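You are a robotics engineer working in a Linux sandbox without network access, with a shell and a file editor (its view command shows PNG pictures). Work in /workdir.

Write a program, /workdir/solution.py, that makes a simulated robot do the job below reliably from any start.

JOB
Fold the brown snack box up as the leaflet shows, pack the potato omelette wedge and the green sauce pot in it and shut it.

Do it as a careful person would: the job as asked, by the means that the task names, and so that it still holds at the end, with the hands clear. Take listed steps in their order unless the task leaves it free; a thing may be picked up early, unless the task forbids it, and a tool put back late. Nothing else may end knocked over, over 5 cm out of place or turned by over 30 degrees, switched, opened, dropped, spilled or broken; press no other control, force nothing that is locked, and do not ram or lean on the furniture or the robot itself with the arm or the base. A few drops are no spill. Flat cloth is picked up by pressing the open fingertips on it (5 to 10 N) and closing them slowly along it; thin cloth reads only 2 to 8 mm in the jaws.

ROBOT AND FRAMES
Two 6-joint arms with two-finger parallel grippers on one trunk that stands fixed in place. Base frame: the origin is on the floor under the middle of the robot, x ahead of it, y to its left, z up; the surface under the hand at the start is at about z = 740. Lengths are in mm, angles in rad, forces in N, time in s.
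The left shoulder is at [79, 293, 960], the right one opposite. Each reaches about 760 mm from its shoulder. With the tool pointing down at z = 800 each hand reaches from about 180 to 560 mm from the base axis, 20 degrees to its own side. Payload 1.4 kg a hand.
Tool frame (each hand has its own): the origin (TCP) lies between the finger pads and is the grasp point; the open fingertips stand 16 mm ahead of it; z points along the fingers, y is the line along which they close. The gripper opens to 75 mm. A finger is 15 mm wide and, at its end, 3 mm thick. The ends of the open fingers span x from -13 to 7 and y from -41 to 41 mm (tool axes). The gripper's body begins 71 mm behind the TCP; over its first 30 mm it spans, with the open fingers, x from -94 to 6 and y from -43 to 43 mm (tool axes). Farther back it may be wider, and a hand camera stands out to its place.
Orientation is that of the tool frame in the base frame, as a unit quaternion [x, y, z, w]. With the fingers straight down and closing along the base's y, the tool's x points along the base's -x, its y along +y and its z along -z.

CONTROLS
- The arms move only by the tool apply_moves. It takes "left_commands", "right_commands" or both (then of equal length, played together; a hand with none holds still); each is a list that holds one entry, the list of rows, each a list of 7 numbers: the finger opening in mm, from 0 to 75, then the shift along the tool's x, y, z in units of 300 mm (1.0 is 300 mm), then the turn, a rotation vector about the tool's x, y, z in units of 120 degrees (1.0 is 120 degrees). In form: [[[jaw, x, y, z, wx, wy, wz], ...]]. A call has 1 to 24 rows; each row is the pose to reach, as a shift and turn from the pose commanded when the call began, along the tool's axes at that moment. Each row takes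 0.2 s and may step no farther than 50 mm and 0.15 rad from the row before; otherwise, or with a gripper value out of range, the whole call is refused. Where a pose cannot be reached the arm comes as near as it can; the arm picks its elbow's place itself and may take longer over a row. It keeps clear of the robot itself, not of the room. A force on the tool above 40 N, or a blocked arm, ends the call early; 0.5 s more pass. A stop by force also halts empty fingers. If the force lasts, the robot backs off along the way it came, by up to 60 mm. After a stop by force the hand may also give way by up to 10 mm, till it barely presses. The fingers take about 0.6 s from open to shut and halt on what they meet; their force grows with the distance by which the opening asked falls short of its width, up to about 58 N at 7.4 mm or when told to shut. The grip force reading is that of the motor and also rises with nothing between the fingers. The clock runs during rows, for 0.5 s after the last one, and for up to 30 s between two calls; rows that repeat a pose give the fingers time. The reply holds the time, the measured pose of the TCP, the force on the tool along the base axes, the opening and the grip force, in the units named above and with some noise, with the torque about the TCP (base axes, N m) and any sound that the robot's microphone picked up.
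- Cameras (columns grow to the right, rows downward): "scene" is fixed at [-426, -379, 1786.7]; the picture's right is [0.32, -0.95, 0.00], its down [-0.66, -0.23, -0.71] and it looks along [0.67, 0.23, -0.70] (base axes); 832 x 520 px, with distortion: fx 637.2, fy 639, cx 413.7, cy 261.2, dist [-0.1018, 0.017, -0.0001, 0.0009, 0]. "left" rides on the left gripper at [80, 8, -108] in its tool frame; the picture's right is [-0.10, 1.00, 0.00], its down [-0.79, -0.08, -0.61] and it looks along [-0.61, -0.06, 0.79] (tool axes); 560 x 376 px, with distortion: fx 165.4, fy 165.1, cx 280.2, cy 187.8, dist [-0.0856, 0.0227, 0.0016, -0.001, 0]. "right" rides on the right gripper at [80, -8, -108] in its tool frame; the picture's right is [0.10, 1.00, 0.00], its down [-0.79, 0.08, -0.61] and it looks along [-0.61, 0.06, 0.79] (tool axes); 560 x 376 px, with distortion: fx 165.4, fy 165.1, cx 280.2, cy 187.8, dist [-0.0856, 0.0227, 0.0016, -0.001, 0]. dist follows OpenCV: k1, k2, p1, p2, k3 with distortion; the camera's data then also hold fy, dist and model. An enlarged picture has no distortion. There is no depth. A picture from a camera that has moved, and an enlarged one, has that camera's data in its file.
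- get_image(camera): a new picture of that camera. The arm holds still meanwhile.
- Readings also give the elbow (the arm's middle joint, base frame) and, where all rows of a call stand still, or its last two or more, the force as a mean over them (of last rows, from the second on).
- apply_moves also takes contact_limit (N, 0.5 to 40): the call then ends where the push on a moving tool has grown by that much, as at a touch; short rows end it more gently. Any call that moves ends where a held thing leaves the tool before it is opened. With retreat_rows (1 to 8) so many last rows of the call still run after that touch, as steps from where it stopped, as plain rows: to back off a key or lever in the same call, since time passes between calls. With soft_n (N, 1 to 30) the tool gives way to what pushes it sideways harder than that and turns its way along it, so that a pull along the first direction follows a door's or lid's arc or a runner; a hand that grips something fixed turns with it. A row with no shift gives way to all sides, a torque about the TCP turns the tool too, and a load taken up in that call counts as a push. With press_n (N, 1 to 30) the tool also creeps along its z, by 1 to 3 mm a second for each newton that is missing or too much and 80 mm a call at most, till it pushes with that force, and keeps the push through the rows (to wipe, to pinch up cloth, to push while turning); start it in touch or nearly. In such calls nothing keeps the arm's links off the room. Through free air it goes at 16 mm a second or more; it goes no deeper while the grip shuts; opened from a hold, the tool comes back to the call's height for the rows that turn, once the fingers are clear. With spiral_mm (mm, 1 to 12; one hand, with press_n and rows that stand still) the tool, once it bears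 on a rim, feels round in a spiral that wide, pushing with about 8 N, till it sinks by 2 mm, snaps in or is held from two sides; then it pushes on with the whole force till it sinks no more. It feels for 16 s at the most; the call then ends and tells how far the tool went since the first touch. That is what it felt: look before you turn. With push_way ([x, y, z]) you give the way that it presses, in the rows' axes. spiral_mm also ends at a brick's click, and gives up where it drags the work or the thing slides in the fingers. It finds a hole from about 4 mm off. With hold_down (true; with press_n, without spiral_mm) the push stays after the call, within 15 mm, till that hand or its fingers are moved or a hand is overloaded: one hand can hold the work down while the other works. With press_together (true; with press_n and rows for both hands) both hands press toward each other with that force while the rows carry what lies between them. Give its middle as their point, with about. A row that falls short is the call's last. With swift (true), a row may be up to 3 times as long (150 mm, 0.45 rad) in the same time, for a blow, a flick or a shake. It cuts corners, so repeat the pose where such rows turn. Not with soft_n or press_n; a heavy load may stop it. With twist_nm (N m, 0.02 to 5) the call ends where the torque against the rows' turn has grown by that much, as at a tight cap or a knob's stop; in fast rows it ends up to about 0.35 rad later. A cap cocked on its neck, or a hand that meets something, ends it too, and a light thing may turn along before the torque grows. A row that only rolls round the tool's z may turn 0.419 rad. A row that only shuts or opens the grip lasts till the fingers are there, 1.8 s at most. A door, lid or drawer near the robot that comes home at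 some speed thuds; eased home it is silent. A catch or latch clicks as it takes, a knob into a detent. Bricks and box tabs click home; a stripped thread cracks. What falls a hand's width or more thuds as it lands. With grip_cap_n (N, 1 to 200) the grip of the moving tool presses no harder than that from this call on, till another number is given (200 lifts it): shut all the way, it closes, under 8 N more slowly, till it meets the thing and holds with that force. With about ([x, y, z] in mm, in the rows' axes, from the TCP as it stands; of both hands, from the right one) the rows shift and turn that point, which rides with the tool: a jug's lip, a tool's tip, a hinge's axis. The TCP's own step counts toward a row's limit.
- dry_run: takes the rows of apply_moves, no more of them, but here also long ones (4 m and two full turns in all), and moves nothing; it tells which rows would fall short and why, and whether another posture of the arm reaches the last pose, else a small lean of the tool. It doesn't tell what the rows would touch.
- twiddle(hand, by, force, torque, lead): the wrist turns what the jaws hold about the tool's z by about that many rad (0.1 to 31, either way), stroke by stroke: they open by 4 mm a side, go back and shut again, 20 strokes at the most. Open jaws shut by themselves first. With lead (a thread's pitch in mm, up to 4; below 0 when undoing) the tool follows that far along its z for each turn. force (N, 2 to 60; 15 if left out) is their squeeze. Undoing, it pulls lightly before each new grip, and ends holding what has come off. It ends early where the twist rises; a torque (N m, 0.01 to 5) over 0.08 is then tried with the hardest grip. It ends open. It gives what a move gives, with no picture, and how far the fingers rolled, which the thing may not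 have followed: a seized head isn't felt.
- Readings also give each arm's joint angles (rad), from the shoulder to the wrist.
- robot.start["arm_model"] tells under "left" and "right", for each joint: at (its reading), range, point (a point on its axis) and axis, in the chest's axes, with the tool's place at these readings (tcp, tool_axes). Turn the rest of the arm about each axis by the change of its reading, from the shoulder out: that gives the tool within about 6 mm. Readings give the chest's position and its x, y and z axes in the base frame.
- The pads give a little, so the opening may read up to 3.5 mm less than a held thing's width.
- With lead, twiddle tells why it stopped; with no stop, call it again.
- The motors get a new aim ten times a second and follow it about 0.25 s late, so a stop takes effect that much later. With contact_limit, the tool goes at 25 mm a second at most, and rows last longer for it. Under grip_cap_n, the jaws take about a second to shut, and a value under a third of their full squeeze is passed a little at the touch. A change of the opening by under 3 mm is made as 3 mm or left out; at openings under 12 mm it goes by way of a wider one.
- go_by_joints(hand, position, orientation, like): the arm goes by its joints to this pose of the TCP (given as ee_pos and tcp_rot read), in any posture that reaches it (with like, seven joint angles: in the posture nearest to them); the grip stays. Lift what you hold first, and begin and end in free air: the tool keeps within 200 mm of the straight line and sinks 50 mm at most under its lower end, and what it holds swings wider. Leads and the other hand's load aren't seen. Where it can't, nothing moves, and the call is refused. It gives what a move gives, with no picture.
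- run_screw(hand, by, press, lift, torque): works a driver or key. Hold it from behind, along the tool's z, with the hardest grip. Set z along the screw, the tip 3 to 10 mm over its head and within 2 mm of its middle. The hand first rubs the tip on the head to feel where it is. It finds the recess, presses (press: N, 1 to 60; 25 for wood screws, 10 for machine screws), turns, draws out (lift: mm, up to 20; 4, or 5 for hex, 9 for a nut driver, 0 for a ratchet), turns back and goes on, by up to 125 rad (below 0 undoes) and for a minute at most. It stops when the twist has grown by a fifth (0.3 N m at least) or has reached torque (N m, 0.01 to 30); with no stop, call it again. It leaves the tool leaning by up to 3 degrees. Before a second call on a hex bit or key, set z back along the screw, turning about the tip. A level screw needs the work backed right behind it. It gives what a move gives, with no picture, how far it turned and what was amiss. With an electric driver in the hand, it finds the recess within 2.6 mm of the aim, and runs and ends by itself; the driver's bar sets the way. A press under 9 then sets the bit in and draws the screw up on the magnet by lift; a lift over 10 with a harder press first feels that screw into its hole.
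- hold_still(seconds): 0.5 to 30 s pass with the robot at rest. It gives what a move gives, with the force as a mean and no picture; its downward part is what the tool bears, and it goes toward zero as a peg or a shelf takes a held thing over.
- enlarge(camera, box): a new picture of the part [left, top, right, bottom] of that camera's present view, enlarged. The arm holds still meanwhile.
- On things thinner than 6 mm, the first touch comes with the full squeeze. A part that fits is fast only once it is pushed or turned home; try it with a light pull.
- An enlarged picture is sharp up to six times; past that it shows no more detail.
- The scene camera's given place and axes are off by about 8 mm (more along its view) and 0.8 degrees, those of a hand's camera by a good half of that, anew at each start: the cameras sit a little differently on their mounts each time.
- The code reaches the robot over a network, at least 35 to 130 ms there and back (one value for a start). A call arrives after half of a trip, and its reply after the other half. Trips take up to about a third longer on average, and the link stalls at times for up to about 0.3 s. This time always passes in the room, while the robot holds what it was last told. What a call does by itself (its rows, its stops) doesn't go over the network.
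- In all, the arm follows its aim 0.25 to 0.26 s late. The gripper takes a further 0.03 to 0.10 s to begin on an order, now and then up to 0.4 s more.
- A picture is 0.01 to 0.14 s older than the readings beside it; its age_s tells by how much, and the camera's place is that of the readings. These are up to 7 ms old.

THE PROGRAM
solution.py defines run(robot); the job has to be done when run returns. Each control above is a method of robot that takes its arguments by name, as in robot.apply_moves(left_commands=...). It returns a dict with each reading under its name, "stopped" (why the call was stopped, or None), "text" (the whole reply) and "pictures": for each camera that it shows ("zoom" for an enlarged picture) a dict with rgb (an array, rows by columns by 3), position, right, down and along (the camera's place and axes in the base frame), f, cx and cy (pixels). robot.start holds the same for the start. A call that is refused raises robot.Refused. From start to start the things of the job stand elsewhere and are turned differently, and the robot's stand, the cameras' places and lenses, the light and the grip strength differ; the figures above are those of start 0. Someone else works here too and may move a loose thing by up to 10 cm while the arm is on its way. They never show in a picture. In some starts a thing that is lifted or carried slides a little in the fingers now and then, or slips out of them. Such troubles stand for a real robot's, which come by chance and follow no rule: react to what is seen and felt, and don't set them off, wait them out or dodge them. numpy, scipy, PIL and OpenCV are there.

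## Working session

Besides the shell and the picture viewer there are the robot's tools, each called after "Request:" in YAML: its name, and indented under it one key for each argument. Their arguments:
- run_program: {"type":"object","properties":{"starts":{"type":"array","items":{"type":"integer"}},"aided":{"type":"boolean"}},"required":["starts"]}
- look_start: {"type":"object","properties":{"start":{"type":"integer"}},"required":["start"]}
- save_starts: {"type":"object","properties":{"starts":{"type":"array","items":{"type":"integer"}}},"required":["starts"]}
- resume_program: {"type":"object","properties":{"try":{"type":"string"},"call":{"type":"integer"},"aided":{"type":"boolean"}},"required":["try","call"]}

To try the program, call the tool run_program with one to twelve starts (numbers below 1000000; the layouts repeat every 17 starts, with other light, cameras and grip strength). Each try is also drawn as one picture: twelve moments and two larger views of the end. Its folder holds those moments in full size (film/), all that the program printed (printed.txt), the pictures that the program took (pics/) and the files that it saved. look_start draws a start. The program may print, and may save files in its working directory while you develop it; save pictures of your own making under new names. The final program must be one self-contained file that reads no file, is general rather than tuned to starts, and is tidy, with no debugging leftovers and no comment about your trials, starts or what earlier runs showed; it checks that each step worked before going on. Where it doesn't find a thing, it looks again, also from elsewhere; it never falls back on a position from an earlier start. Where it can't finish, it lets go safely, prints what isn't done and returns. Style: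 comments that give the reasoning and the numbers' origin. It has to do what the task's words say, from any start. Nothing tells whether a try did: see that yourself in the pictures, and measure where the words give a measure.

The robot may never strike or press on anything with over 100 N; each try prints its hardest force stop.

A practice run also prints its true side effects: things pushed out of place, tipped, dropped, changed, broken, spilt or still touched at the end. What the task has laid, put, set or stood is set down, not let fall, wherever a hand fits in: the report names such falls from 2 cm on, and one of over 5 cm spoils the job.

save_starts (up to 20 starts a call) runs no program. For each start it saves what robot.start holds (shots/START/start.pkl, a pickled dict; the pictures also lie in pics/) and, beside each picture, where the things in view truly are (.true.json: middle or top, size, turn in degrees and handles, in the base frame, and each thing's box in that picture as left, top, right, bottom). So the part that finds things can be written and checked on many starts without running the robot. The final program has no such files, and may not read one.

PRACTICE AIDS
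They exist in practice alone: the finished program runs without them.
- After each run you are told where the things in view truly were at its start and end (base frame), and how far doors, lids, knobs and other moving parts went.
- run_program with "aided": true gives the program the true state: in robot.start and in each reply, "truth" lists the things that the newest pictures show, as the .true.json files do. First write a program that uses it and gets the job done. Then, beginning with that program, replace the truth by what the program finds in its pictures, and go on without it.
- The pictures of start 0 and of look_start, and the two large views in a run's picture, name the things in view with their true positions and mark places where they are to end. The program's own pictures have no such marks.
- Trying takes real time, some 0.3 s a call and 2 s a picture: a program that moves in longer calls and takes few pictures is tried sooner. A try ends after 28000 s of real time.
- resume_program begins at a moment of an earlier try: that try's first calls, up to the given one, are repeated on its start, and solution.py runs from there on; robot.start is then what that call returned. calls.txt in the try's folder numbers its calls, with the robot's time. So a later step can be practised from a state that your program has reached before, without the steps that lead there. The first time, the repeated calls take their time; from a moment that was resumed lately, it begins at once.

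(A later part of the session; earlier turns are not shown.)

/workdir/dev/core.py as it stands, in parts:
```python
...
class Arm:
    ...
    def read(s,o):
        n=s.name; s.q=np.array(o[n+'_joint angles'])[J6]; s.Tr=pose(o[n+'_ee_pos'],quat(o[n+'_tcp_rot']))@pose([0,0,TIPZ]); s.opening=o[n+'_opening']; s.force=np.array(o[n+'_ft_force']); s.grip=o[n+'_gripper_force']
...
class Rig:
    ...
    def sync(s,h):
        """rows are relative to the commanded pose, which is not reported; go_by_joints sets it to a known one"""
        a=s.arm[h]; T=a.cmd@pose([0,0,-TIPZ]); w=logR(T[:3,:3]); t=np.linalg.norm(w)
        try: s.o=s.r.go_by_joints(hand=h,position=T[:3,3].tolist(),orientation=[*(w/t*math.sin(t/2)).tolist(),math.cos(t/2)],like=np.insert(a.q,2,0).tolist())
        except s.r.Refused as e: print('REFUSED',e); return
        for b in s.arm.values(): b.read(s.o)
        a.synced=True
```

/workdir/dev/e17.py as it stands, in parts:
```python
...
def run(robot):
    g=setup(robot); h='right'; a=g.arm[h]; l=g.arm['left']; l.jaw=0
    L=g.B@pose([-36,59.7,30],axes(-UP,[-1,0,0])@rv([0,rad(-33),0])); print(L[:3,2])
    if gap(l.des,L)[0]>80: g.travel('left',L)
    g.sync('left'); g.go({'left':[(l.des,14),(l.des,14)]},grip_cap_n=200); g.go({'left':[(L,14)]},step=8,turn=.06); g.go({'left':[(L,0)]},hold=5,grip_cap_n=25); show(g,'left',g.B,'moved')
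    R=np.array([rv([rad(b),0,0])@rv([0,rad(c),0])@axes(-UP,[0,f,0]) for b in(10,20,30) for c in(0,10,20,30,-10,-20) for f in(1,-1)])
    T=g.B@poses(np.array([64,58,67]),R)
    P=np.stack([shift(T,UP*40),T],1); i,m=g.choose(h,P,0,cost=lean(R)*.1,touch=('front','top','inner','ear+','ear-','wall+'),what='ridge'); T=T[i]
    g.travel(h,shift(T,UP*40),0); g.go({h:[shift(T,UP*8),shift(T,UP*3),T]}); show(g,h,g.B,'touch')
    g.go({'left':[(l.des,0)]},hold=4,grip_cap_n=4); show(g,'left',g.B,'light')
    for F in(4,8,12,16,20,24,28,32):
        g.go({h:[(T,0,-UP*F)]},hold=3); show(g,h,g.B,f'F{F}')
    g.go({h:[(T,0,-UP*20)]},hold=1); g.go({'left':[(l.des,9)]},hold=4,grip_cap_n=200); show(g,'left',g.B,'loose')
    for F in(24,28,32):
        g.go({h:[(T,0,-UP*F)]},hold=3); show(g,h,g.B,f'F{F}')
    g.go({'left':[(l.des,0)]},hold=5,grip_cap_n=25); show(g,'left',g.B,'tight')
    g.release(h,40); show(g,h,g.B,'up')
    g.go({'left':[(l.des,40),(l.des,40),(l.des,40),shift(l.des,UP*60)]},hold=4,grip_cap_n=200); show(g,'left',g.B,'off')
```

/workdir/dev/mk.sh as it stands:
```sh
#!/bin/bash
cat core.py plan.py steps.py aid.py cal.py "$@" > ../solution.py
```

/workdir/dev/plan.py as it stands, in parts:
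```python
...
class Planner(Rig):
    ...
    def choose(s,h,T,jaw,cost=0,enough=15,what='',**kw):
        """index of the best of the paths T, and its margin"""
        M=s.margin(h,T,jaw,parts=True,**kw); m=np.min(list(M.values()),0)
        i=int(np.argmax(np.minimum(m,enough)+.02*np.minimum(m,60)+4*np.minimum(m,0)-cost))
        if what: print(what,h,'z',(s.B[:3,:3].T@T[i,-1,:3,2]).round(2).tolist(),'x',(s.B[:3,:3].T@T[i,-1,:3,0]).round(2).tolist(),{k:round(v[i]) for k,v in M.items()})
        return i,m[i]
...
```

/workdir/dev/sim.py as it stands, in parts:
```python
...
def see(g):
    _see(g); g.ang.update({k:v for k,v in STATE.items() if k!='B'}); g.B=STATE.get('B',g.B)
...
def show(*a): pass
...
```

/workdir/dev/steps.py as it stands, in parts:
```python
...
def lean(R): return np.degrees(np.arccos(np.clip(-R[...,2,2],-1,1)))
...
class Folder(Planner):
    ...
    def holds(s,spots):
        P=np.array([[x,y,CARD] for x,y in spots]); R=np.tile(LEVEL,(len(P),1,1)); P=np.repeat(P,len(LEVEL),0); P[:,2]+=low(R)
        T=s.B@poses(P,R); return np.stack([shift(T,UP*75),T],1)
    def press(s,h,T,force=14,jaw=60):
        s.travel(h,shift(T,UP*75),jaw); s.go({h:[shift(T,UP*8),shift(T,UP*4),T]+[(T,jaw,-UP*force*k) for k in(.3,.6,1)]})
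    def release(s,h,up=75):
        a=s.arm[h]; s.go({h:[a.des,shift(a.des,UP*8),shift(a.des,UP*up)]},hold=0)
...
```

Request:
resume_program:
  try: "033_start16"
  call: 147
  aided: true

```text
start 16: the program ran to its end; ended at 495 s after 25 calls; force stops 0; side effects: none; picture: runs/035_start16/film.png
truly, at the start (base frame, mm): brown snack box middle [454.0, -51.0, 741.0], turned 165.0 degrees; potato omelette wedge middle [543.0, 170.0, 752.0], turned -49.0 degrees; brown snack box inside top [454.0, -53.0, 742.0], turned 165.0 degrees; green sauce pot middle [644.0, 100.0, 752.0], turned -161.0 degrees; brown snack box lid flap middle [383.0, -310.0, 741.0], turned to 0.0 degrees (shut 90.0, open 0.0); leaflet middle [599.0, -357.0, 873.0], turned -139.0 degrees; brown snack box lid middle [406.0, -228.0, 741.0], turned to -0.0 degrees (shut 90.0, open 0.0); brown snack box back wall middle [429.0, -141.0, 741.0], turned to -0.0 degrees (shut 90.0, open 0.0)
truly, at the end (base frame, mm): brown snack box middle [355.0, -54.0, 741.0], turned 160.0 degrees; potato omelette wedge middle [543.0, 170.0, 752.0], turned -49.0 degrees; brown snack box inside top [354.0, -55.0, 742.0], turned 160.0 degrees; green sauce pot middle [644.0, 100.0, 752.0], turned -161.0 degrees; brown snack box inner wall middle [380.0, 14.0, 806.0], turned to 75.7 degrees (shut 90.0, open 0.0); brown snack box wall top middle [390.0, 40.0, 792.0], turned to 31.0 degrees (shut 90.0, open 0.0); brown snack box front wall middle [383.0, 22.0, 765.0], turned to 51.7 degrees (shut 90.0, open 0.0); brown snack box right ear middle [327.0, 20.0, 772.0], turned to 89.1 degrees (shut 90.0, open 0.0); brown snack box left ear middle [424.0, -16.0, 772.0],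 turned to 89.9 degrees (shut 90.0, open 0.0); brown snack box left side wall middle [430.0, -82.0, 772.0], turned to 90.4 degrees (shut 90.0, open 0.0); brown snack box right side wall middle [279.0, -26.0, 772.0], turned to 89.7 degrees (shut 90.0, open 0.0); brown snack box back wall middle [322.0, -141.0, 741.0], turned to 0.0 degrees (shut 90.0, open 0.0); brown snack box lid middle [291.0, -225.0, 741.0], turned to -0.0 degrees (shut 90.0, open 0.0); leaflet middle [599.0, -357.0, 873.0], turned -139.0 degrees; brown snack box lid flap middle [261.0, -304.0, 749.0], turned to 16.9 degrees (shut 90.0, open 0.0)
truly, parts that move: brown snack box lid flap turns from 90 (shut) to 0 (open) degrees: 0 at the start, 0 to 16.9 on the way, 16.9 at the end; brown snack box lid turns from 90 (shut) to 0 (open) degrees: -0 at the start, -0.1 to -0 on the way, -0 at the end; brown snack box back wall turns from 90 (shut) to 0 (open) degrees: -0 at the start, -1 to -0 on the way, 0 at the end; brown snack box wall top turns from 90 (shut) to 0 (open) degrees: 53.7 at the start, 31 to 55.1 on the way, 31 at the end; brown snack box inner wall turns from 90 (shut) to 0 (open) degrees: 125.9 at the start, 75.7 to 126.4 on the way, 75.7 at the end; brown snack box front wall turns from 90 (shut) to 0 (open) degrees: 90.4 at the start, 51.7 to 90.4 on the way, 51.7 at the end; brown snack box right ear turns from 90 (shut) to 0 (open) degrees: 90 at the start, 89.1 to 90 on the way, 89.1 at the end; brown snack box right side wall turns from 90 (shut) to 0 (open) degrees: 89.7 at the start, 89.7 to 89.7 on the way, 89.7 at the end
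8 touch r p [63. 58. 68.] err [-1. -0.  1.] jaw 0 G 44 | back=-1 ear-=90 flap=17 front=90 inner=126 top=54 wall+=90 wall-=90 box 358 -51 742 159 t1
t470 light l p [-35.  58.  32.] err [ 1. -2.  2.] jaw 6 G 8 | back=-1 ear-=90 flap=17 front=90 inner=125 top=54 wall+=90 wall-=90 box 358 -51 742 159 t1
t471 F4 r p [59. 51. 51.] err [ -5.  -7. -16.] jaw 0 G 44 | back=-1 ear-=90 flap=17 front=90 inner=125 top=54 wall+=90 wall-=90 box 358 -51 742 159 t1
t473 F8 r p [55. 43. 38.] err [ -9. -15. -29.] jaw 0 G 45 | back=-1 ear-=90 flap=17 front=90 inner=125 top=54 wall+=90 wall-=90 box 358 -51 742 159 t1
t474 F12 r p [53. 35. 24.] err [-11. -23. -43.] jaw 0 G 45 | back=-1 ear-=90 flap=17 front=90 inner=125 top=54 wall+=90 wall-=90 box 358 -51 742 159 t1
t475 F16 r p [49. 26. 12.] err [-15. -32. -55.] jaw 0 G 44 | ear-=90 flap=17 front=90 inner=125 top=55 wall+=90 wall-=90 box 358 -51 741 159 t0
t477 F20 r p [50. 19.  2.] err [-14. -39. -65.] jaw 0 G 44 | ear-=90 flap=17 front=90 inner=125 top=55 wall+=90 wall-=90 box 357 -51 741 159 t0
t478 F24 r p [50. 16. -2.] err [-14. -42. -69.] jaw 0 G 45 | ear-=90 flap=17 front=90 inner=125 top=55 wall+=90 wall-=90 box 357 -51 741 159 t0
t480 F28 r p [50. 15. -3.] err [-14. -43. -70.] jaw 0 G 44 | ear-=90 flap=17 front=90 inner=125 top=55 wall+=90 wall-=90 box 357 -51 741 159 t0
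t481 F32 r p [50. 15. -3.] err [-14. -43. -70.] jaw 0 G 45 | ear-=90 flap=17 front=90 inner=125 top=55 wall+=90 wall-=90 box 357 -51 741 159 t0
t485 loose l p [-36.  58.  32.] err [ 0. -2.  2.] jaw 8 G 1 | ear-=90 flap=17 front=90 inner=125 top=50 wall+=90 wall-=90 box 357 -50 741 159 t0
t486 F24 r p [49. 14. -2.] err [-15. -44. -69.] jaw 0 G 45 | ear-=90 flap=17 front=90 inner=125 top=50 wall+=90 wall-=90 box 357 -50 741 159 t0
t487 F28 r p [49. 14. -3.] err [-15. -44. -70.] jaw 0 G 45 | ear-=90 flap=17 front=90 inner=125 top=50 wall+=90 wall-=90 box 357 -50 741 159 t0
t489 F32 r p [49. 13. -4.] err [-15. -45. -71.] jaw 0 G 44 | ear-=90 flap=17 front=90 inner=125 top=50 wall+=90 wall-=90 box 357 -50 741 159 t0
t491 tight l p [-36.  58.  32.] err [-0. -1.  2.] jaw 5 G 29 | back=-1 ear-=90 flap=17 front=90 inner=126 top=53 wall+=90 wall-=90 box 356 -51 742 159 t1
t492 up r p [ 63.  57. 102.] err [-1. -1. -5.] jaw 0 G 45 | back=-1 ear-=90 flap=17 front=90 inner=126 top=53 wall+=90 wall-=90 box 356 -51 742 159 t1
t495 off l p [-37.  58.  89.] err [-1. -1. -1.] jaw 40 G 0 | ear-=89 flap=17 front=52 inner=76 top=31 wall+=90 wall-=90 box 355 -54 741 160 t0
```

```bash
cd /workdir/dev; python - <<'E'
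s=open('e17.py').read()
s=s.replace("    g.sync('left');","    H=g.holds([(0,-150),(25,-150)]); i,m=g.choose(h,H,50,cost=lean(H[:,0])*.1); g.press(h,H[i,1],14,50)\n    g.sync('left');")
s=s.replace("show(g,'left',g.B,'moved')","g.release(h); see(g); show(g,'left',g.B,'moved')")
open('e17.py','w').write(s)
E
./mk.sh e17.py; python sim.py 16 2>&1 | head -8 | cut -c1-250
```

```text
[ 0.5 -0.2 -0.8]
TIGHT travel left {'table': 47, 'room': 98, 'trunk': 82, 'pot': 99, 'wedge': 80, 'box': -4, 'rival': 99}
ridge right z [-0.17, 0.34, -0.93] x [-0.0, -0.94, -0.34] {'reach': 26, 'table': 86, 'room': 99, 'trunk': 99, 'pot': 99, 'wedge': 99, 'box': 73, 'rival': 22}
calls 26 cpu 1
```

Request:
resume_program:
  try: "033_start16"
  call: 147
  aided: true

```text
start 16: the program ran to its end; ended at 503 s after 28 calls; force stops 0; side effects: none; picture: runs/036_start16/film.png
truly, at the start (base frame, mm): brown snack box middle [454.0, -51.0, 741.0], turned 165.0 degrees; potato omelette wedge middle [543.0, 170.0, 752.0], turned -49.0 degrees; brown snack box inside top [454.0, -53.0, 742.0], turned 165.0 degrees; green sauce pot middle [644.0, 100.0, 752.0], turned -161.0 degrees; brown snack box lid flap middle [383.0, -310.0, 741.0], turned to 0.0 degrees (shut 90.0, open 0.0); leaflet middle [599.0, -357.0, 873.0], turned -139.0 degrees; brown snack box lid middle [406.0, -228.0, 741.0], turned to -0.0 degrees (shut 90.0, open 0.0); brown snack box back wall middle [429.0, -141.0, 741.0], turned to -0.0 degrees (shut 90.0, open 0.0)
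truly, at the end (base frame, mm): brown snack box middle [391.0, -62.0, 741.0], turned 160.0 degrees; potato omelette wedge middle [543.0, 170.0, 752.0], turned -49.0 degrees; brown snack box inside top [391.0, -63.0, 742.0], turned 160.0 degrees; green sauce pot middle [644.0, 100.0, 752.0], turned -161.0 degrees; brown snack box wall top middle [411.0, -5.0, 803.0], turned to 95.1 degrees (shut 90.0, open 0.0); brown snack box right ear middle [363.0, 12.0, 772.0], turned to 89.6 degrees (shut 90.0, open 0.0); brown snack box front wall middle [412.0, -3.0, 772.0], turned to 89.6 degrees (shut 90.0, open 0.0); brown snack box inner wall middle [410.0, -8.0, 772.0], turned to 84.2 degrees (shut 90.0, open 0.0); brown snack box right side wall middle [315.0, -34.0, 772.0], turned to 89.7 degrees (shut 90.0, open 0.0); brown snack box left side wall middle [467.0, -89.0, 772.0], turned to 89.7 degrees (shut 90.0, open 0.0); brown snack box back wall middle [359.0, -149.0, 741.0], turned to -0.4 degrees (shut 90.0, open 0.0); brown snack box lid middle [329.0, -233.0, 741.0], turned to 0.2 degrees (shut 90.0, open 0.0); leaflet middle [599.0, -357.0, 873.0], turned -139.0 degrees; brown snack box lid flap middle [300.0, -312.0, 749.0], turned to 16.9 degrees (shut 90.0, open 0.0)
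truly, parts that move: brown snack box lid flap turns from 90 (shut) to 0 (open) degrees: 0 at the start, 0 to 16.9 on the way, 16.9 at the end; brown snack box lid turns from 90 (shut) to 0 (open) degrees: -0 at the start, -0 to 0.6 on the way, 0.2 at the end; brown snack box back wall turns from 90 (shut) to 0 (open) degrees: -0 at the start, -0.9 to -0 on the way, -0.4 at the end; brown snack box wall top turns from 90 (shut) to 0 (open) degrees: 53.7 at the start, 42.2 to 96.3 on the way, 95.1 at the end; brown snack box inner wall turns from 90 (shut) to 0 (open) degrees: 125.9 at the start, 84.1 to 126.5 on the way, 84.2 at the end; brown snack box front wall turns from 90 (shut) to 0 (open) degrees: 90.4 at the start, 89.6 to 90.4 on the way, 89.6 at the end; brown snack box right ear turns from 90 (shut) to 0 (open) degrees: 90 at the start, 89.6 to 90 on the way, 89.6 at the end; brown snack box right side wall turns from 90 (shut) to 0 (open) degrees: 89.7 at the start, 89.7 to 89.7 on the way, 89.7 at the end
: 99, 'box': 73, 'rival': 21}
t477 touch r p [64. 58. 69.] err [-0. -0.  2.] jaw 0 G 43 | back=-1 ear-=90 flap=17 front=90 inner=126 top=54 wall+=90 wall-=90 box 393 -63 741 160 t0
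t479 light l p [-27.  59.  35.] err [ 8. -1.  5.] jaw 6 G 9 | back=-1 ear-=90 flap=17 front=90 inner=125 top=54 wall+=90 wall-=90 box 392 -62 741 160 t0
t480 F4 r p [62. 55. 61.] err [-2. -3. -6.] jaw 0 G 43 | back=-1 ear-=90 flap=17 front=90 inner=125 top=55 wall+=90 wall-=90 box 392 -62 741 160 t0
t482 F8 r p [62. 55. 60.] err [-2. -3. -7.] jaw 0 G 43 | ear-=90 flap=17 front=90 inner=125 top=55 wall+=90 wall-=90 box 392 -62 741 160 t0
t483 F12 r p [61. 54. 59.] err [-3. -4. -8.] jaw 0 G 43 | ear-=90 flap=17 front=90 inner=124 top=55 wall+=90 wall-=90 box 391 -62 741 160 t0
t484 F16 r p [61. 54. 58.] err [-3. -4. -9.] jaw 0 G 43 | ear-=90 flap=17 front=90 inner=124 top=55 wall+=90 wall-=90 box 391 -62 741 160 t0
t486 F20 r p [61. 53. 57.] err [ -3.  -5. -10.] jaw 0 G 43 | ear-=90 flap=17 front=90 inner=124 top=56 wall+=90 wall-=90 box 391 -62 741 160 t0
t487 F24 r p [61. 52. 54.] err [ -3.  -6. -13.] jaw 0 G 43 | ear-=90 flap=17 front=90 inner=88 top=92 wall+=90 wall-=90 box 391 -62 741 160 t0 heard: click, click
t488 F28 r p [59. 51. 51.] err [ -5.  -7. -16.] jaw 0 G 43 | ear-=90 flap=17 front=90 inner=87 top=93 wall+=90 wall-=90 box 391 -62 741 160 t0
t490 F32 r p [59. 49. 47.] err [ -5.  -9. -20.] jaw 0 G 43 | ear-=90 flap=17 front=90 inner=84 top=96 wall+=90 wall-=90 box 391 -62 741 160 t0
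t492 loose l p [-30.  60.  33.] err [ 5. -1.  3.] jaw 9 G 0 | ear-=90 flap=17 front=90 inner=84 top=96 wall+=90 wall-=90 box 391 -62 741 160 t0
t494 F24 r p [60. 51. 52.] err [ -4.  -7. -15.] jaw 0 G 43 | ear-=90 flap=17 front=90 inner=84 top=96 wall+=90 wall-=90 box 391 -62 741 160 t0
t495 F28 r p [60. 51. 51.] err [ -4.  -7. -16.] jaw 0 G 43 | ear-=90 flap=17 front=90 inner=84 top=96 wall+=90 wall-=90 box 391 -62 741 160 t0
t497 F32 r p [58. 49. 47.] err [ -6.  -9. -20.] jaw 0 G 43 | ear-=90 flap=17 front=90 inner=84 top=96 wall+=90 wall-=90 box 391 -62 741 160 t0
t499 tight l p [-32.  60.  32.] err [ 3. -1.  2.] jaw 6 G 24 | ear-=90 flap=17 front=90 inner=84 top=96 wall+=90 wall-=90 box 391 -62 741 160 t0
t500 up r p [ 63.  58. 104.] err [-1. -0. -3.] jaw 0 G 43 | ear-=90 flap=17 front=90 inner=84 top=96 wall+=90 wall-=90 box 391 -62 741 160 t0
t503 off l p [-36.  61.  89.] err [-1.  1. -1.] jaw 40 G 0 | ear-=90 flap=17 front=90 inner=84 top=95 wall+=90 wall-=90 box 391 -62 741 160 t0
```

```bash
cd /workdir; ls; ls dev; wc -l dev/*.py; ls runs | tail -5
```

```text
dev
pics
runs
shots
solution.py
start0
view_all.py
aid.py
base.py
cal.py
calfit.pkl
core.py
e1.py
e10.py
e11.py
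e12.py
e13.py
e14.py
e15.py
e16.py
e17.py
e2.py
e3.py
e4.py
e5.py
e6.py
e7.py
e8.py
e9.py
id1.py
lay.py
mk.sh
mont.py
plan.py
rect.py
sim.py
steps.py
t1.py
t10.py
t11.py
t12.py
t2.py
t3.py
t4.py
t5.py
t6.py
t7.py
t8.py
t9.py
topv.py
vis.py
    29 dev/aid.py
   117 dev/base.py
     1 dev/cal.py
   125 dev/core.py
    20 dev/e1.py
    16 dev/e10.py
     7 dev/e11.py
    30 dev/e12.py
    21 dev/e13.py
    14 dev/e14.py
    18 dev/e15.py
    10 dev/e16.py
    21 dev/e17.py
    34 dev/e2.py
    37 dev/e3.py
    26 dev/e4.py
    35 dev/e5.py
    44 dev/e6.py
    23 dev/e7.py
    27 dev/e8.py
    19 dev/e9.py
    22 dev/id1.py
    18 dev/lay.py
    10 dev/mont.py
   132 dev/plan.py
    15 dev/rect.py
    34 dev/sim.py
   126 dev/steps.py
     9 dev/t1.py
    12 dev/t10.py
    11 dev/t11.py
    21 dev/t12.py
    21 dev/t2.py
    31 dev/t3.py
     8 dev/t4.py
    35 dev/t5.py
    47 dev/t6.py
    51 dev/t7.py
    63 dev/t8.py
    11 dev/t9.py
    23 dev/topv.py
   131 dev/vis.py
  1505 total
032_start16
033_start16
034_start16
035_start16
036_start16
```

```bash
cd /workdir/dev; cat core.py plan.py
```

```text
import math, pickle
import cv2
import numpy as np
np.set_printoptions(precision=1, suppress=True, linewidth=200)
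HANDS=('left','right')
TABLE=740.
def unit(v):
    v=np.asarray(v,float); return v/np.linalg.norm(v)
def cross(a,b): return np.array([a[1]*b[2]-a[2]*b[1],a[2]*b[0]-a[0]*b[2],a[0]*b[1]-a[1]*b[0]],float)
def rv(v): return cv2.Rodrigues(np.array(v,float))[0]
def logR(R):
    w=np.array([R[2,1]-R[1,2],R[0,2]-R[2,0],R[1,0]-R[0,1]])/2; s=np.linalg.norm(w); c=(np.trace(R)-1)/2
    if s<1e-4 and c<0: return cv2.Rodrigues(R)[0][:,0]
    return w*(math.atan2(s,c)/s if s>1e-9 else 1)
def pose(p,R=np.eye(3)):
    T=np.eye(4); T[:3,:3]=R; T[:3,3]=p; return T
def inv(T): return pose(-T[:3,:3].T@T[:3,3],T[:3,:3].T)
def app(T,X): return np.asarray(X,float)@T[:3,:3].T+T[:3,3]
def small(d): return pose(d[:3],rv(d[3:]))
def about(p,w):
    R=rv(w); return pose(p-R@np.asarray(p,float),R)
def square(R):
    U,_,V=np.linalg.svd(np.array(R,float)); return U@V
def axes(z,x):
    z=unit(z); x=np.asarray(x,float); x=unit(x-z*(x@z)); return np.c_[x,cross(z,x),z]
def between(A,B,t): return pose(A[:3,3]+(B[:3,3]-A[:3,3])*t,A[:3,:3]@rv(logR(A[:3,:3].T@B[:3,:3])*t))
def gap(A,B): return np.linalg.norm(A[:3,3]-B[:3,3]),np.linalg.norm(logR(A[:3,:3].T@B[:3,:3]))
def quat(q):
    q=unit(q); s=np.linalg.norm(q[:3]); return rv(q[:3]/max(s,1e-9)*2*math.atan2(s,q[3]))
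rad=math.radians
def sind(a): return math.sin(rad(a))
def cosd(a): return math.cos(rad(a))
J6=[0,1,3,4,5,6]
KQ=np.array([80,80,80,10,10,10.]); DQ=np.array([5,11,11,7,4,5.])/1000
FLEX=np.array([0,.52,.42,6,1.1,0])/1000; PLAY=np.array([2.6,.74,.15,.43,1,1])/1000; SAG=np.array([0,2.2,0,2.8,3.8,0])/1000
TIPZ=16.
class Arm:
    """poses are those of the fingertips' middle: tool axes, 16 mm ahead of the TCP"""
    def __init__(s,name,start):
        s.name=name; m=start['arm_model'][name]; up=np.array([0,0,960.])
        s.q0=np.array(m['at'])[J6]; s.P0=np.array(m['point'])[J6]+up; s.A0=np.array([unit(m['axis'][i]) for i in J6])
        s.lo,s.hi=np.array(m['range'])[J6].T; s.T0=pose(m['tcp']+up,square(m['tool_axes']).T)@pose([0,0,TIPZ])
        s.cal=np.zeros(18); s.way=np.zeros(6); s.read(start)
        p=start['pictures'][name]; s.mount=inv(s.Tr)@pose(p['position'],square([p['right'],p['down'],p['along']]).T)
        s.cmd=s.Tr; s.qd=s.q.copy(); s.des=s.true(); s.jaw=s.opening; s.F=np.zeros(3); s.trim=np.zeros(6); s.synced=False
    def read(s,o):
        n=s.name; s.q=np.array(o[n+'_joint angles'])[J6]; s.Tr=pose(o[n+'_ee_pos'],quat(o[n+'_tcp_rot']))@pose([0,0,TIPZ]); s.opening=o[n+'_opening']; s.force=np.array(o[n+'_ft_force']); s.grip=o[n+'_gripper_force']
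    def fk(s,q):
        R=np.eye(3); t=np.zeros(3); P=np.empty((6,3)); A=np.empty((6,3))
        for i in range(6):
            p=s.P0[i]; P[i]=R@p+t; A[i]=R@s.A0[i]; R=R@rv(s.A0[i]*(q[i]-s.q0[i])); t=P[i]-R@p
        return pose(t,R)@s.T0,P,A
    def weight(s,T,P,A):
        at=np.array([(P[1]+P[2])/2,(P[2]+P[3])/2,(P[3]+P[4])/2,P[5],app(T,[-35,0,-106])]); kg=np.array([1.47,.98,.47,.35,.6]); g=np.zeros(6)
        for i in range(1,6):
            r=kg[i-1:]@(at[i-1:]-P[i]); g[i]=.00981*(r[0]*A[i,1]-r[1]*A[i,0])
        return g
    def stand(s): return pose(s.cal[12:15])@about(s.P0[0],s.cal[15:18]+[0,-.015,0])
    def real(s,q,way):
        g=s.weight(*s.fk(q)); T,P,A=s.fk(q+s.cal[:6]+FLEX*g+SAG*np.tanh(g/.15)-PLAY*way)
        T[:3,3]-=1.7*unit(P[2]-P[1])+1.6*unit(P[3]-P[2])
        B=s.stand()
        return B@T,app(B,P),A@B[:3,:3].T
    def true(s): return s.real(s.q,s.way)[0]@inv(s.fk(s.q)[0])@s.Tr
    def ik(s,T,q,n=20):
        for _ in range(n):
            F,P,A=s.real(q,s.way); e=np.r_[T[:3,3]-F[:3,3],200*logR(T[:3,:3]@F[:3,:3].T)]
            if np.linalg.norm(e)<.03: break
            J=np.c_[np.cross(A,F[:3,3]-P),200*A].T; d=np.linalg.solve(J.T@J+25*np.eye(6),J.T@e)
            q=np.clip(q+d*min(1,.5/(abs(d).max()+1e-9)),s.lo,s.hi)
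        return q,np.linalg.norm(e)
    def lever(s,q):
        T,P,A=s.fk(q); return np.cross(A,T[:3,3]-P)/1000
class Rig:
    def __init__(s,robot,start=None):
        s.r=robot; s.o=robot.start; s.arm={h:Arm(h,start or robot.start) for h in HANDS}
        if start:
            for a in s.arm.values(): a.read(s.o); a.cmd=a.Tr; a.qd=a.q.copy(); a.jaw=a.opening
    def go(s,paths,step=20,turn=.1,hold=1,**kw):
        """paths: hand -> list of pose or (pose, jaw) or (pose, jaw, force)"""
        paths={h:[w if isinstance(w,tuple) else (w,) for w in p] for h,p in paths.items()}
        rows={h:[] for h in paths}
        for ws in zip(*paths.values()):
            k=1
            for h,w in zip(paths,ws):
                d,t=gap(s.arm[h].des,w[0]); k=max(k,math.ceil(d/step-.01),math.ceil(t/turn-.01))
            for h,w in zip(paths,ws):
                a=s.arm[h]; jaw=a.jaw if len(w)<2 or w[1] is None else w[1]; F=np.array(w[2] if len(w)>2 else (0,0,0),float)
                for j in range(1,k+1):
                    q,e=a.ik(between(a.des,w[0],j/k),a.qd)
                    if e>25: raise RuntimeError(f'UNREACH {h} {w[0][:3,3]} {round(e)} {q.round(2).tolist()}')
                    a.way=np.clip(a.way+(q-a.qd)/.002,-1,1); a.qd=q
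                    rows[h].append((a.fk(q+a.trim+a.way*DQ+a.lever(q)@(a.F+(F-a.F)*j/k)/KQ)[0],a.jaw+(jaw-a.jaw)*j/k))
                a.des,a.jaw,a.F=w[0],jaw,F
        return s.play(rows,hold,**kw)
    def play(s,rows,hold=0,**kw):
        out={h:[] for h in rows}; last={h:s.arm[h].cmd for h in rows}; back=pose([0,0,-TIPZ])
        for ws in zip(*rows.values()):
            k=1
            for h,(T,jaw) in zip(rows,ws):
                d,t=gap(last[h]@back,T@back); k=max(k,math.ceil(d/46),math.ceil(t/.14))
            for h,(T,jaw) in zip(rows,ws):
                out[h]+=[(between(last[h],T,(j+1)/k),jaw) for j in range(k)]; last[h]=T
        for h in out: out[h]+=[out[h][-1]]*hold
        n=len(out[h]); size=math.ceil(n/math.ceil(n/24))
        for i in range(0,n,size):
            args={}
            for h in out:
                a=s.arm[h]; D=[(inv(a.cmd@back)@T@back,jaw) for T,jaw in out[h][i:i+size]]
                args[h+'_commands']=[[[float(np.clip(jaw,0,75)),*map(float,d[:3,3]/300),*map(float,logR(d[:3,:3])/rad(120))] for d,jaw in D]]
                a.cmd=out[h][i:i+size][-1][0]
            s.o=s.r.apply_moves(**args,**kw)
            for a in s.arm.values(): a.read(s.o)
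            if s.o['stopped'] or 'out of reach' in s.o['text']:
                print('STOP',s.o['stopped'],[l for l in s.o['text'].split('\n') if 'out of reach' in l])
                for h in out: a=s.arm[h]; a.cmd=a.Tr; a.qd=a.q.copy(); a.des=a.true(); a.F=np.zeros(3); a.synced=False
                return False
        return True
    def sync(s,h):
        """rows are relative to the commanded pose, which is not reported; go_by_joints sets it to a known one"""
        a=s.arm[h]; T=a.cmd@pose([0,0,-TIPZ]); w=logR(T[:3,:3]); t=np.linalg.norm(w)
        try: s.o=s.r.go_by_joints(hand=h,position=T[:3,3].tolist(),orientation=[*(w/t*math.sin(t/2)).tolist(),math.cos(t/2)],like=np.insert(a.q,2,0).tolist())
        except s.r.Refused as e: print('REFUSED',e); return
        for b in s.arm.values(): b.read(s.o)
        a.synced=True
CARD=1.6
def _sym(*half): return [(x,y) for x,y in half]+[(-x,y) for x,y in half[::-1]]
def _side(s):
    wall=[(s*81,-59.6),(s*142.6,-59.6),(s*142.6,59.6),(s*81,59.6)]
    ear=[(s*82.5,59.6),(s*141.2,59.6),(s*141.2,99.5),(s*131.5,118.8),(s*82.5,118.8)]
    return wall[::s],ear[::s]
PANELS={
 'floor':(None,None,None,_sym((81,-62),(81,62))),
 'wall+':('floor',(81,0),(1,0),_side(1)[0]), 'wall-':('floor',(-81,0),(-1,0),_side(-1)[0]),
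 'ear+':('wall+',(0,59.6),(0,1),_side(1)[1]), 'ear-':('wall-',(0,59.6),(0,1),_side(-1)[1]),
 'front':('floor',(0,62),(0,1),_sym((82,62),(82,124))),
 'top':('front',(0,124),(0,1),_sym((78.7,124),(78.7,129))),
 'inner':('top',(0,129),(0,1),_sym((78.5,129),(75.5,188.2))),
 'back':('floor',(0,-62),(0,-1),_sym((80.6,-124),(80.6,-62))),
 'lid':('back',(0,-124),(0,-1),_sym((77.2,-241),(77.2,-124))),
 'flap':('lid',(0,-241),(0,-1),_sym((61.4,-294.6),(73.1,-241))),
}
NAMES=list(PANELS); HINGES=NAMES[1:]
BOUNDS={n:(np.min(p[3],0),np.max(p[3],0)) for n,p in PANELS.items()}
UP=np.array([0,0,1.])
def frames(ang):
    M={'floor':np.eye(4)}
    for n in HINGES:
        par,p,d,_=PANELS[n]; M[n]=M[par]@about([*p,CARD/2],cross([*d,0],UP)*rad(ang.get(n,0)))
    return M
def to_panel(n,T,X):
    c=app(inv(T),X); lo,hi=BOUNDS[n]; d=np.maximum(np.maximum(lo-c[...,:2],c[...,:2]-hi),0)
    return np.sqrt((d*d).sum(-1)+(c[...,2]-CARD/2)**2)-CARD/2
def _hand():
    P=[]
    for z,t,x0,n in((-2,2.4,-6,3),(-8,3.2,-11,3),(-15,4.2,-18,3),(-23,5.6,-25,4),(-32,7.5,-33,4),(-43,11.5,-43,4),(-56,17,-58,4),(-74,23,-92,5)):
        P+=[(x,s*t/2,z,t/2,s/2) for s in(1,-1) for x in np.linspace(x0+t/2,6-t/2,n)]
    P+=[(x,y,-97,14,0) for x in(-82,-44,-6) for y in(-32,0,32)]+[(-44,0,z,31,0) for z in(-125,-155,-190)]
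    P+=[(x,0,-138,7,0) for x in(5,25,45,65)]+[(90,0,-136,26,0)]
    return np.array(P)
HAND=_hand(); FINGER=HAND[:,4]!=0; ENDS=HAND[:,2]>-20
def hand_points(T,jaw):
    X=HAND[:,:3]+np.multiply.outer(np.asarray(jaw,float),HAND[:,4])[...,None]*[0,1,0]
    return X@np.swapaxes(T[...,:3,:3],-1,-2)+T[...,None,:3,3]
RADII=np.r_[HAND[:,3],32,32,36,36,[36]*5,[38]*4]
def solve(a,T):
    """closed-form joints for true poses, how far each is from a limit (mm), and the arm's spheres"""
    s=1 if a.name=='right' else -1; T=inv(a.stand())@T; x,z=T[...,:3,0],T[...,:3,2]
    W=T[...,:3,3]-44*x-182.3*z; d=W-[*a.P0[0][:2],960]; az=np.arctan2(d[...,1],d[...,0])
    out=np.stack([np.cos(az),np.sin(az),0*az],-1); side=np.stack([-np.sin(az),np.cos(az),0*az],-1); dot=lambda u,v:(u*v).sum(-1)
    e=-np.arcsin(np.clip(dot(z,side),-1,1)); f=np.arctan2(dot(z,out),z[...,2])%(2*np.pi); sf,cf=np.sin(f),np.cos(f)
    ex=cf[...,None]*out-sf[...,None]*UP; roll=np.arctan2(dot(x,np.cross(z,ex)),dot(x,ex))
    r=dot(d,out)-20-74*sf; h=d[...,2]-74*cf; L=np.hypot(r,h); u,v=262.3,250.6
    bend=np.arccos(np.clip((L*L-u*u-v*v)/(2*u*v),-1,1)); q2=np.arctan2(r,h)-np.arctan2(v*np.sin(bend),u+v*np.cos(bend)); q3=bend+.24
    q=np.stack([s*az,q2,q3,f-q2-q3,np.pi/2+s*e,s*roll],-1)-a.cal[:6]
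    slack=np.minimum(u+v-6-L,(np.minimum(q-a.lo,a.hi-q).min(-1)-.05)*200)
    at=lambda r,h:np.array([*a.P0[0][:2],960])+out*(20+r)[...,None]+UP*h[...,None]
    S,E,K=at(0*r,0*r),at(u*np.sin(q2),u*np.cos(q2)),at(r,h)
    P=[W+55*ex,W+80*ex,K,K+30*ex]+[E+(K-E)*t for t in(0,.2,.4,.6,.8)]+[S+(E-S)*t for t in(.2,.4,.6,.8)]
    return q,slack,app(a.stand(),np.stack(P,-2))
def spheres(a,T,jaw):
    q,slack,P=solve(a,T); return q,slack,np.concatenate([hand_points(T,jaw*np.ones(T.shape[:-2])),P],-2)
def grid(leans=(0,15,28,40,50),turns=12,rolls=12):
    """tool orientations: lean from straight down, its direction, and the roll"""
    return np.array([rv(rad(l)*np.array([math.sin(b),-math.cos(b),0]))@axes(-UP,[math.cos(r),math.sin(r),0]) for l in leans for b in np.arange(turns if l else 1)*2*np.pi/turns for r in np.arange(rolls)*2*np.pi/rolls])
def poses(P,R):
    P=np.asarray(P,float); T=np.zeros(np.broadcast_shapes(P.shape[:-1],R.shape[:-2])+(4,4)); T[...,:3,:3]=R; T[...,:3,3]=P; T[...,3,3]=1; return T
BIG=np.flatnonzero((RADII>5)|(np.arange(len(RADII))<6))
BULK=RADII.copy(); BULK[len(HAND)-8:len(HAND)-5]=62; BULK[len(HAND):len(HAND)+4]=48,48,68,40
def apart(X,Y):
    """room between two arms' spheres"""
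    X,Y,r=X[...,BIG,:],Y[...,BIG,:],BULK[BIG]
    d2=(X*X).sum(-1)[...,:,None]+(Y*Y).sum(-1)[...,None,:]-2*X@np.swapaxes(Y,-1,-2)
    return (np.sqrt(np.maximum(d2,0))-r[:,None]-r).min((-1,-2))-12
def trunk(T):
    P=np.array([[0,0,-16],[-44,0,-90],[-44,0,-182]])@np.swapaxes(T[...,:3,:3],-1,-2)+T[...,None,:3,3]
    return (P[...,0]-[206,246,240]+np.maximum(P[...,2]-950,0)).min(-1)
class Stuck(Exception): pass
class Planner(Rig):
    def setup(s):
        s.B=np.eye(4); s.ang=dict.fromkeys(HINGES,0.); s.things={}; s.leaflet=None; s.edge=None
    def other(s,h): return s.arm[HANDS[h=='left']]
    def room(s,X,r,B=None):
        """clearance of spheres from the robot's stand and the leaflet"""
        d=abs(X-[5,0,880])-[105,440,25]; c=np.linalg.norm(np.maximum(d,0),axis=-1)+np.minimum(d.max(-1),0)
        c=np.minimum(c,np.hypot(X[...,0],X[...,1])-60)
        if s.leaflet is not None:
            x,y,z=np.moveaxis(app(inv(s.leaflet),X),-1,0)
            d=np.maximum(np.maximum(.452*z-.892*y,.976*(y-193)+.217*z),z-265); w=abs(x)-210
            c=np.minimum(c,np.hypot(np.maximum(d,0),np.maximum(w,0))+np.minimum(np.maximum(d,w),0))
        return c-r
    def margin(s,h,T,jaw,angs=None,touch=(),rival=True,B=None,parts=False):
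        """for paths T (choice, step): the least room to spare, in mm"""
        a=s.arm[h]; B=s.B if B is None else B; q,slack,X=spheres(a,T,jaw); n=len(HAND); r=RADII
        jump=abs(np.diff(q,axis=1)).max((1,2),initial=0)
        M={'reach':np.where(jump>2.5,-99,slack.min(1)),'table':(X[...,2]-r-TABLE)[...,np.r_[~ENDS,[True]*(len(r)-n)]].min((1,2))+2}
        ok=np.flatnonzero(np.minimum(M['reach'],M['table'])>-30); X=X[ok]
        def put(k,v): M[k]=np.minimum(M.get(k,99),np.full(len(T),99.)); M[k][ok]=np.minimum(M[k][ok],v)
        if len(ok):
            put('room',s.room(X[:,:,:-4],r[:-4]).min((1,2))-8); put('trunk',trunk(T[ok]).min(1))
            for k,(p,size) in s.things.items():
                if k not in touch:
                    d=X-p; put(k,(np.hypot(np.maximum(np.hypot(d[...,0],d[...,1])-size,0),np.maximum(d[...,2]-13,0))-r).min((1,2))-4)
            for i in range(T.shape[1]):
                ang=s.ang if angs is None else {**s.ang,**angs[i]}; F=frames(ang)
                for k in HINGES:
                    if F[k][2,2]>.97 and abs(F[k][2,3])<30: continue
                    use=np.r_[~FINGER,[True]*(len(r)-n)] if k in touch else slice(None)
                    put('box',(to_panel(k,B@F[k],X[:,i][:,use])-r[use]).min(1)-1)
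            if rival is not None:
                b=s.other(h)
                put('rival',apart(X,spheres(b,b.des,b.jaw)[2]).min(1))
        return M if parts else np.min(list(M.values()),0)
    def choose(s,h,T,jaw,cost=0,enough=15,what='',**kw):
        """index of the best of the paths T, and its margin"""
        M=s.margin(h,T,jaw,parts=True,**kw); m=np.min(list(M.values()),0)
        i=int(np.argmax(np.minimum(m,enough)+.02*np.minimum(m,60)+4*np.minimum(m,0)-cost))
        if what: print(what,h,'z',(s.B[:3,:3].T@T[i,-1,:3,2]).round(2).tolist(),'x',(s.B[:3,:3].T@T[i,-1,:3,0]).round(2).tolist(),{k:round(v[i]) for k,v in M.items()})
        return i,m[i]
    def home(s,h):
        y=1 if h=='left' else -1
        return pose([300,y*270,1030],axes([.15,0,-1],[-1,0,0]))
    def travel(s,h,T,jaw=None):
        """by the joints to T, over the first way that is clear"""
        a=s.arm[h]; jaw=a.jaw if jaw is None else jaw; lift=lambda T,z:pose([0,0,max(z-T[2,3],0)])@T; best=None
        back=lambda T,z:pose([*(a.P0[0]-T[:3,3])[:2]*.18,0])@lift(T,z); H=s.home(h)
        for via in ([],[lift(a.des,860),lift(T,860)],[lift(a.des,930),lift(T,930)],[back(a.des,900),back(T,900)],[back(a.des,980),back(T,980)],[H],[lift(a.des,900),H,lift(T,900)],[back(a.des,950),H,back(T,950)]):
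            K=np.array([a.des,*via,T]); q,slack,_=solve(a,K); q=np.clip(q,a.lo+.03,a.hi-.03); q[:,2]=np.maximum(q[:,2],.5); W=[]
            for q0,q1 in zip(q,q[1:]):
                k=math.ceil(abs((q1-q0)*[1.6,1.6,1.2,1,1,1]).max()/.12+1e-6); W+=[a.real(q0+(q1-q0)*j/k,a.way)[0] for j in range(1,k+1)]
            W=np.array(W[:-1]+[T])
            M=s.margin(h,W[None],max(jaw,a.jaw),parts=True); M.pop('reach'); m=min(min(v[0] for v in M.values()),W[:,2,3].min()-min(a.des[2,3],T[2,3])+25)
            if best is None or m>best[0]+3: best=m,W,M
            if m>12: break
        if best[0]<0: print('TIGHT travel',h,{k:round(v[0]) for k,v in best[2].items()})
        if not a.synced: s.sync(h)
        return s.go({h:[(W,jaw) for W in best[1]]},step=60,turn=.2,hold=0)
```

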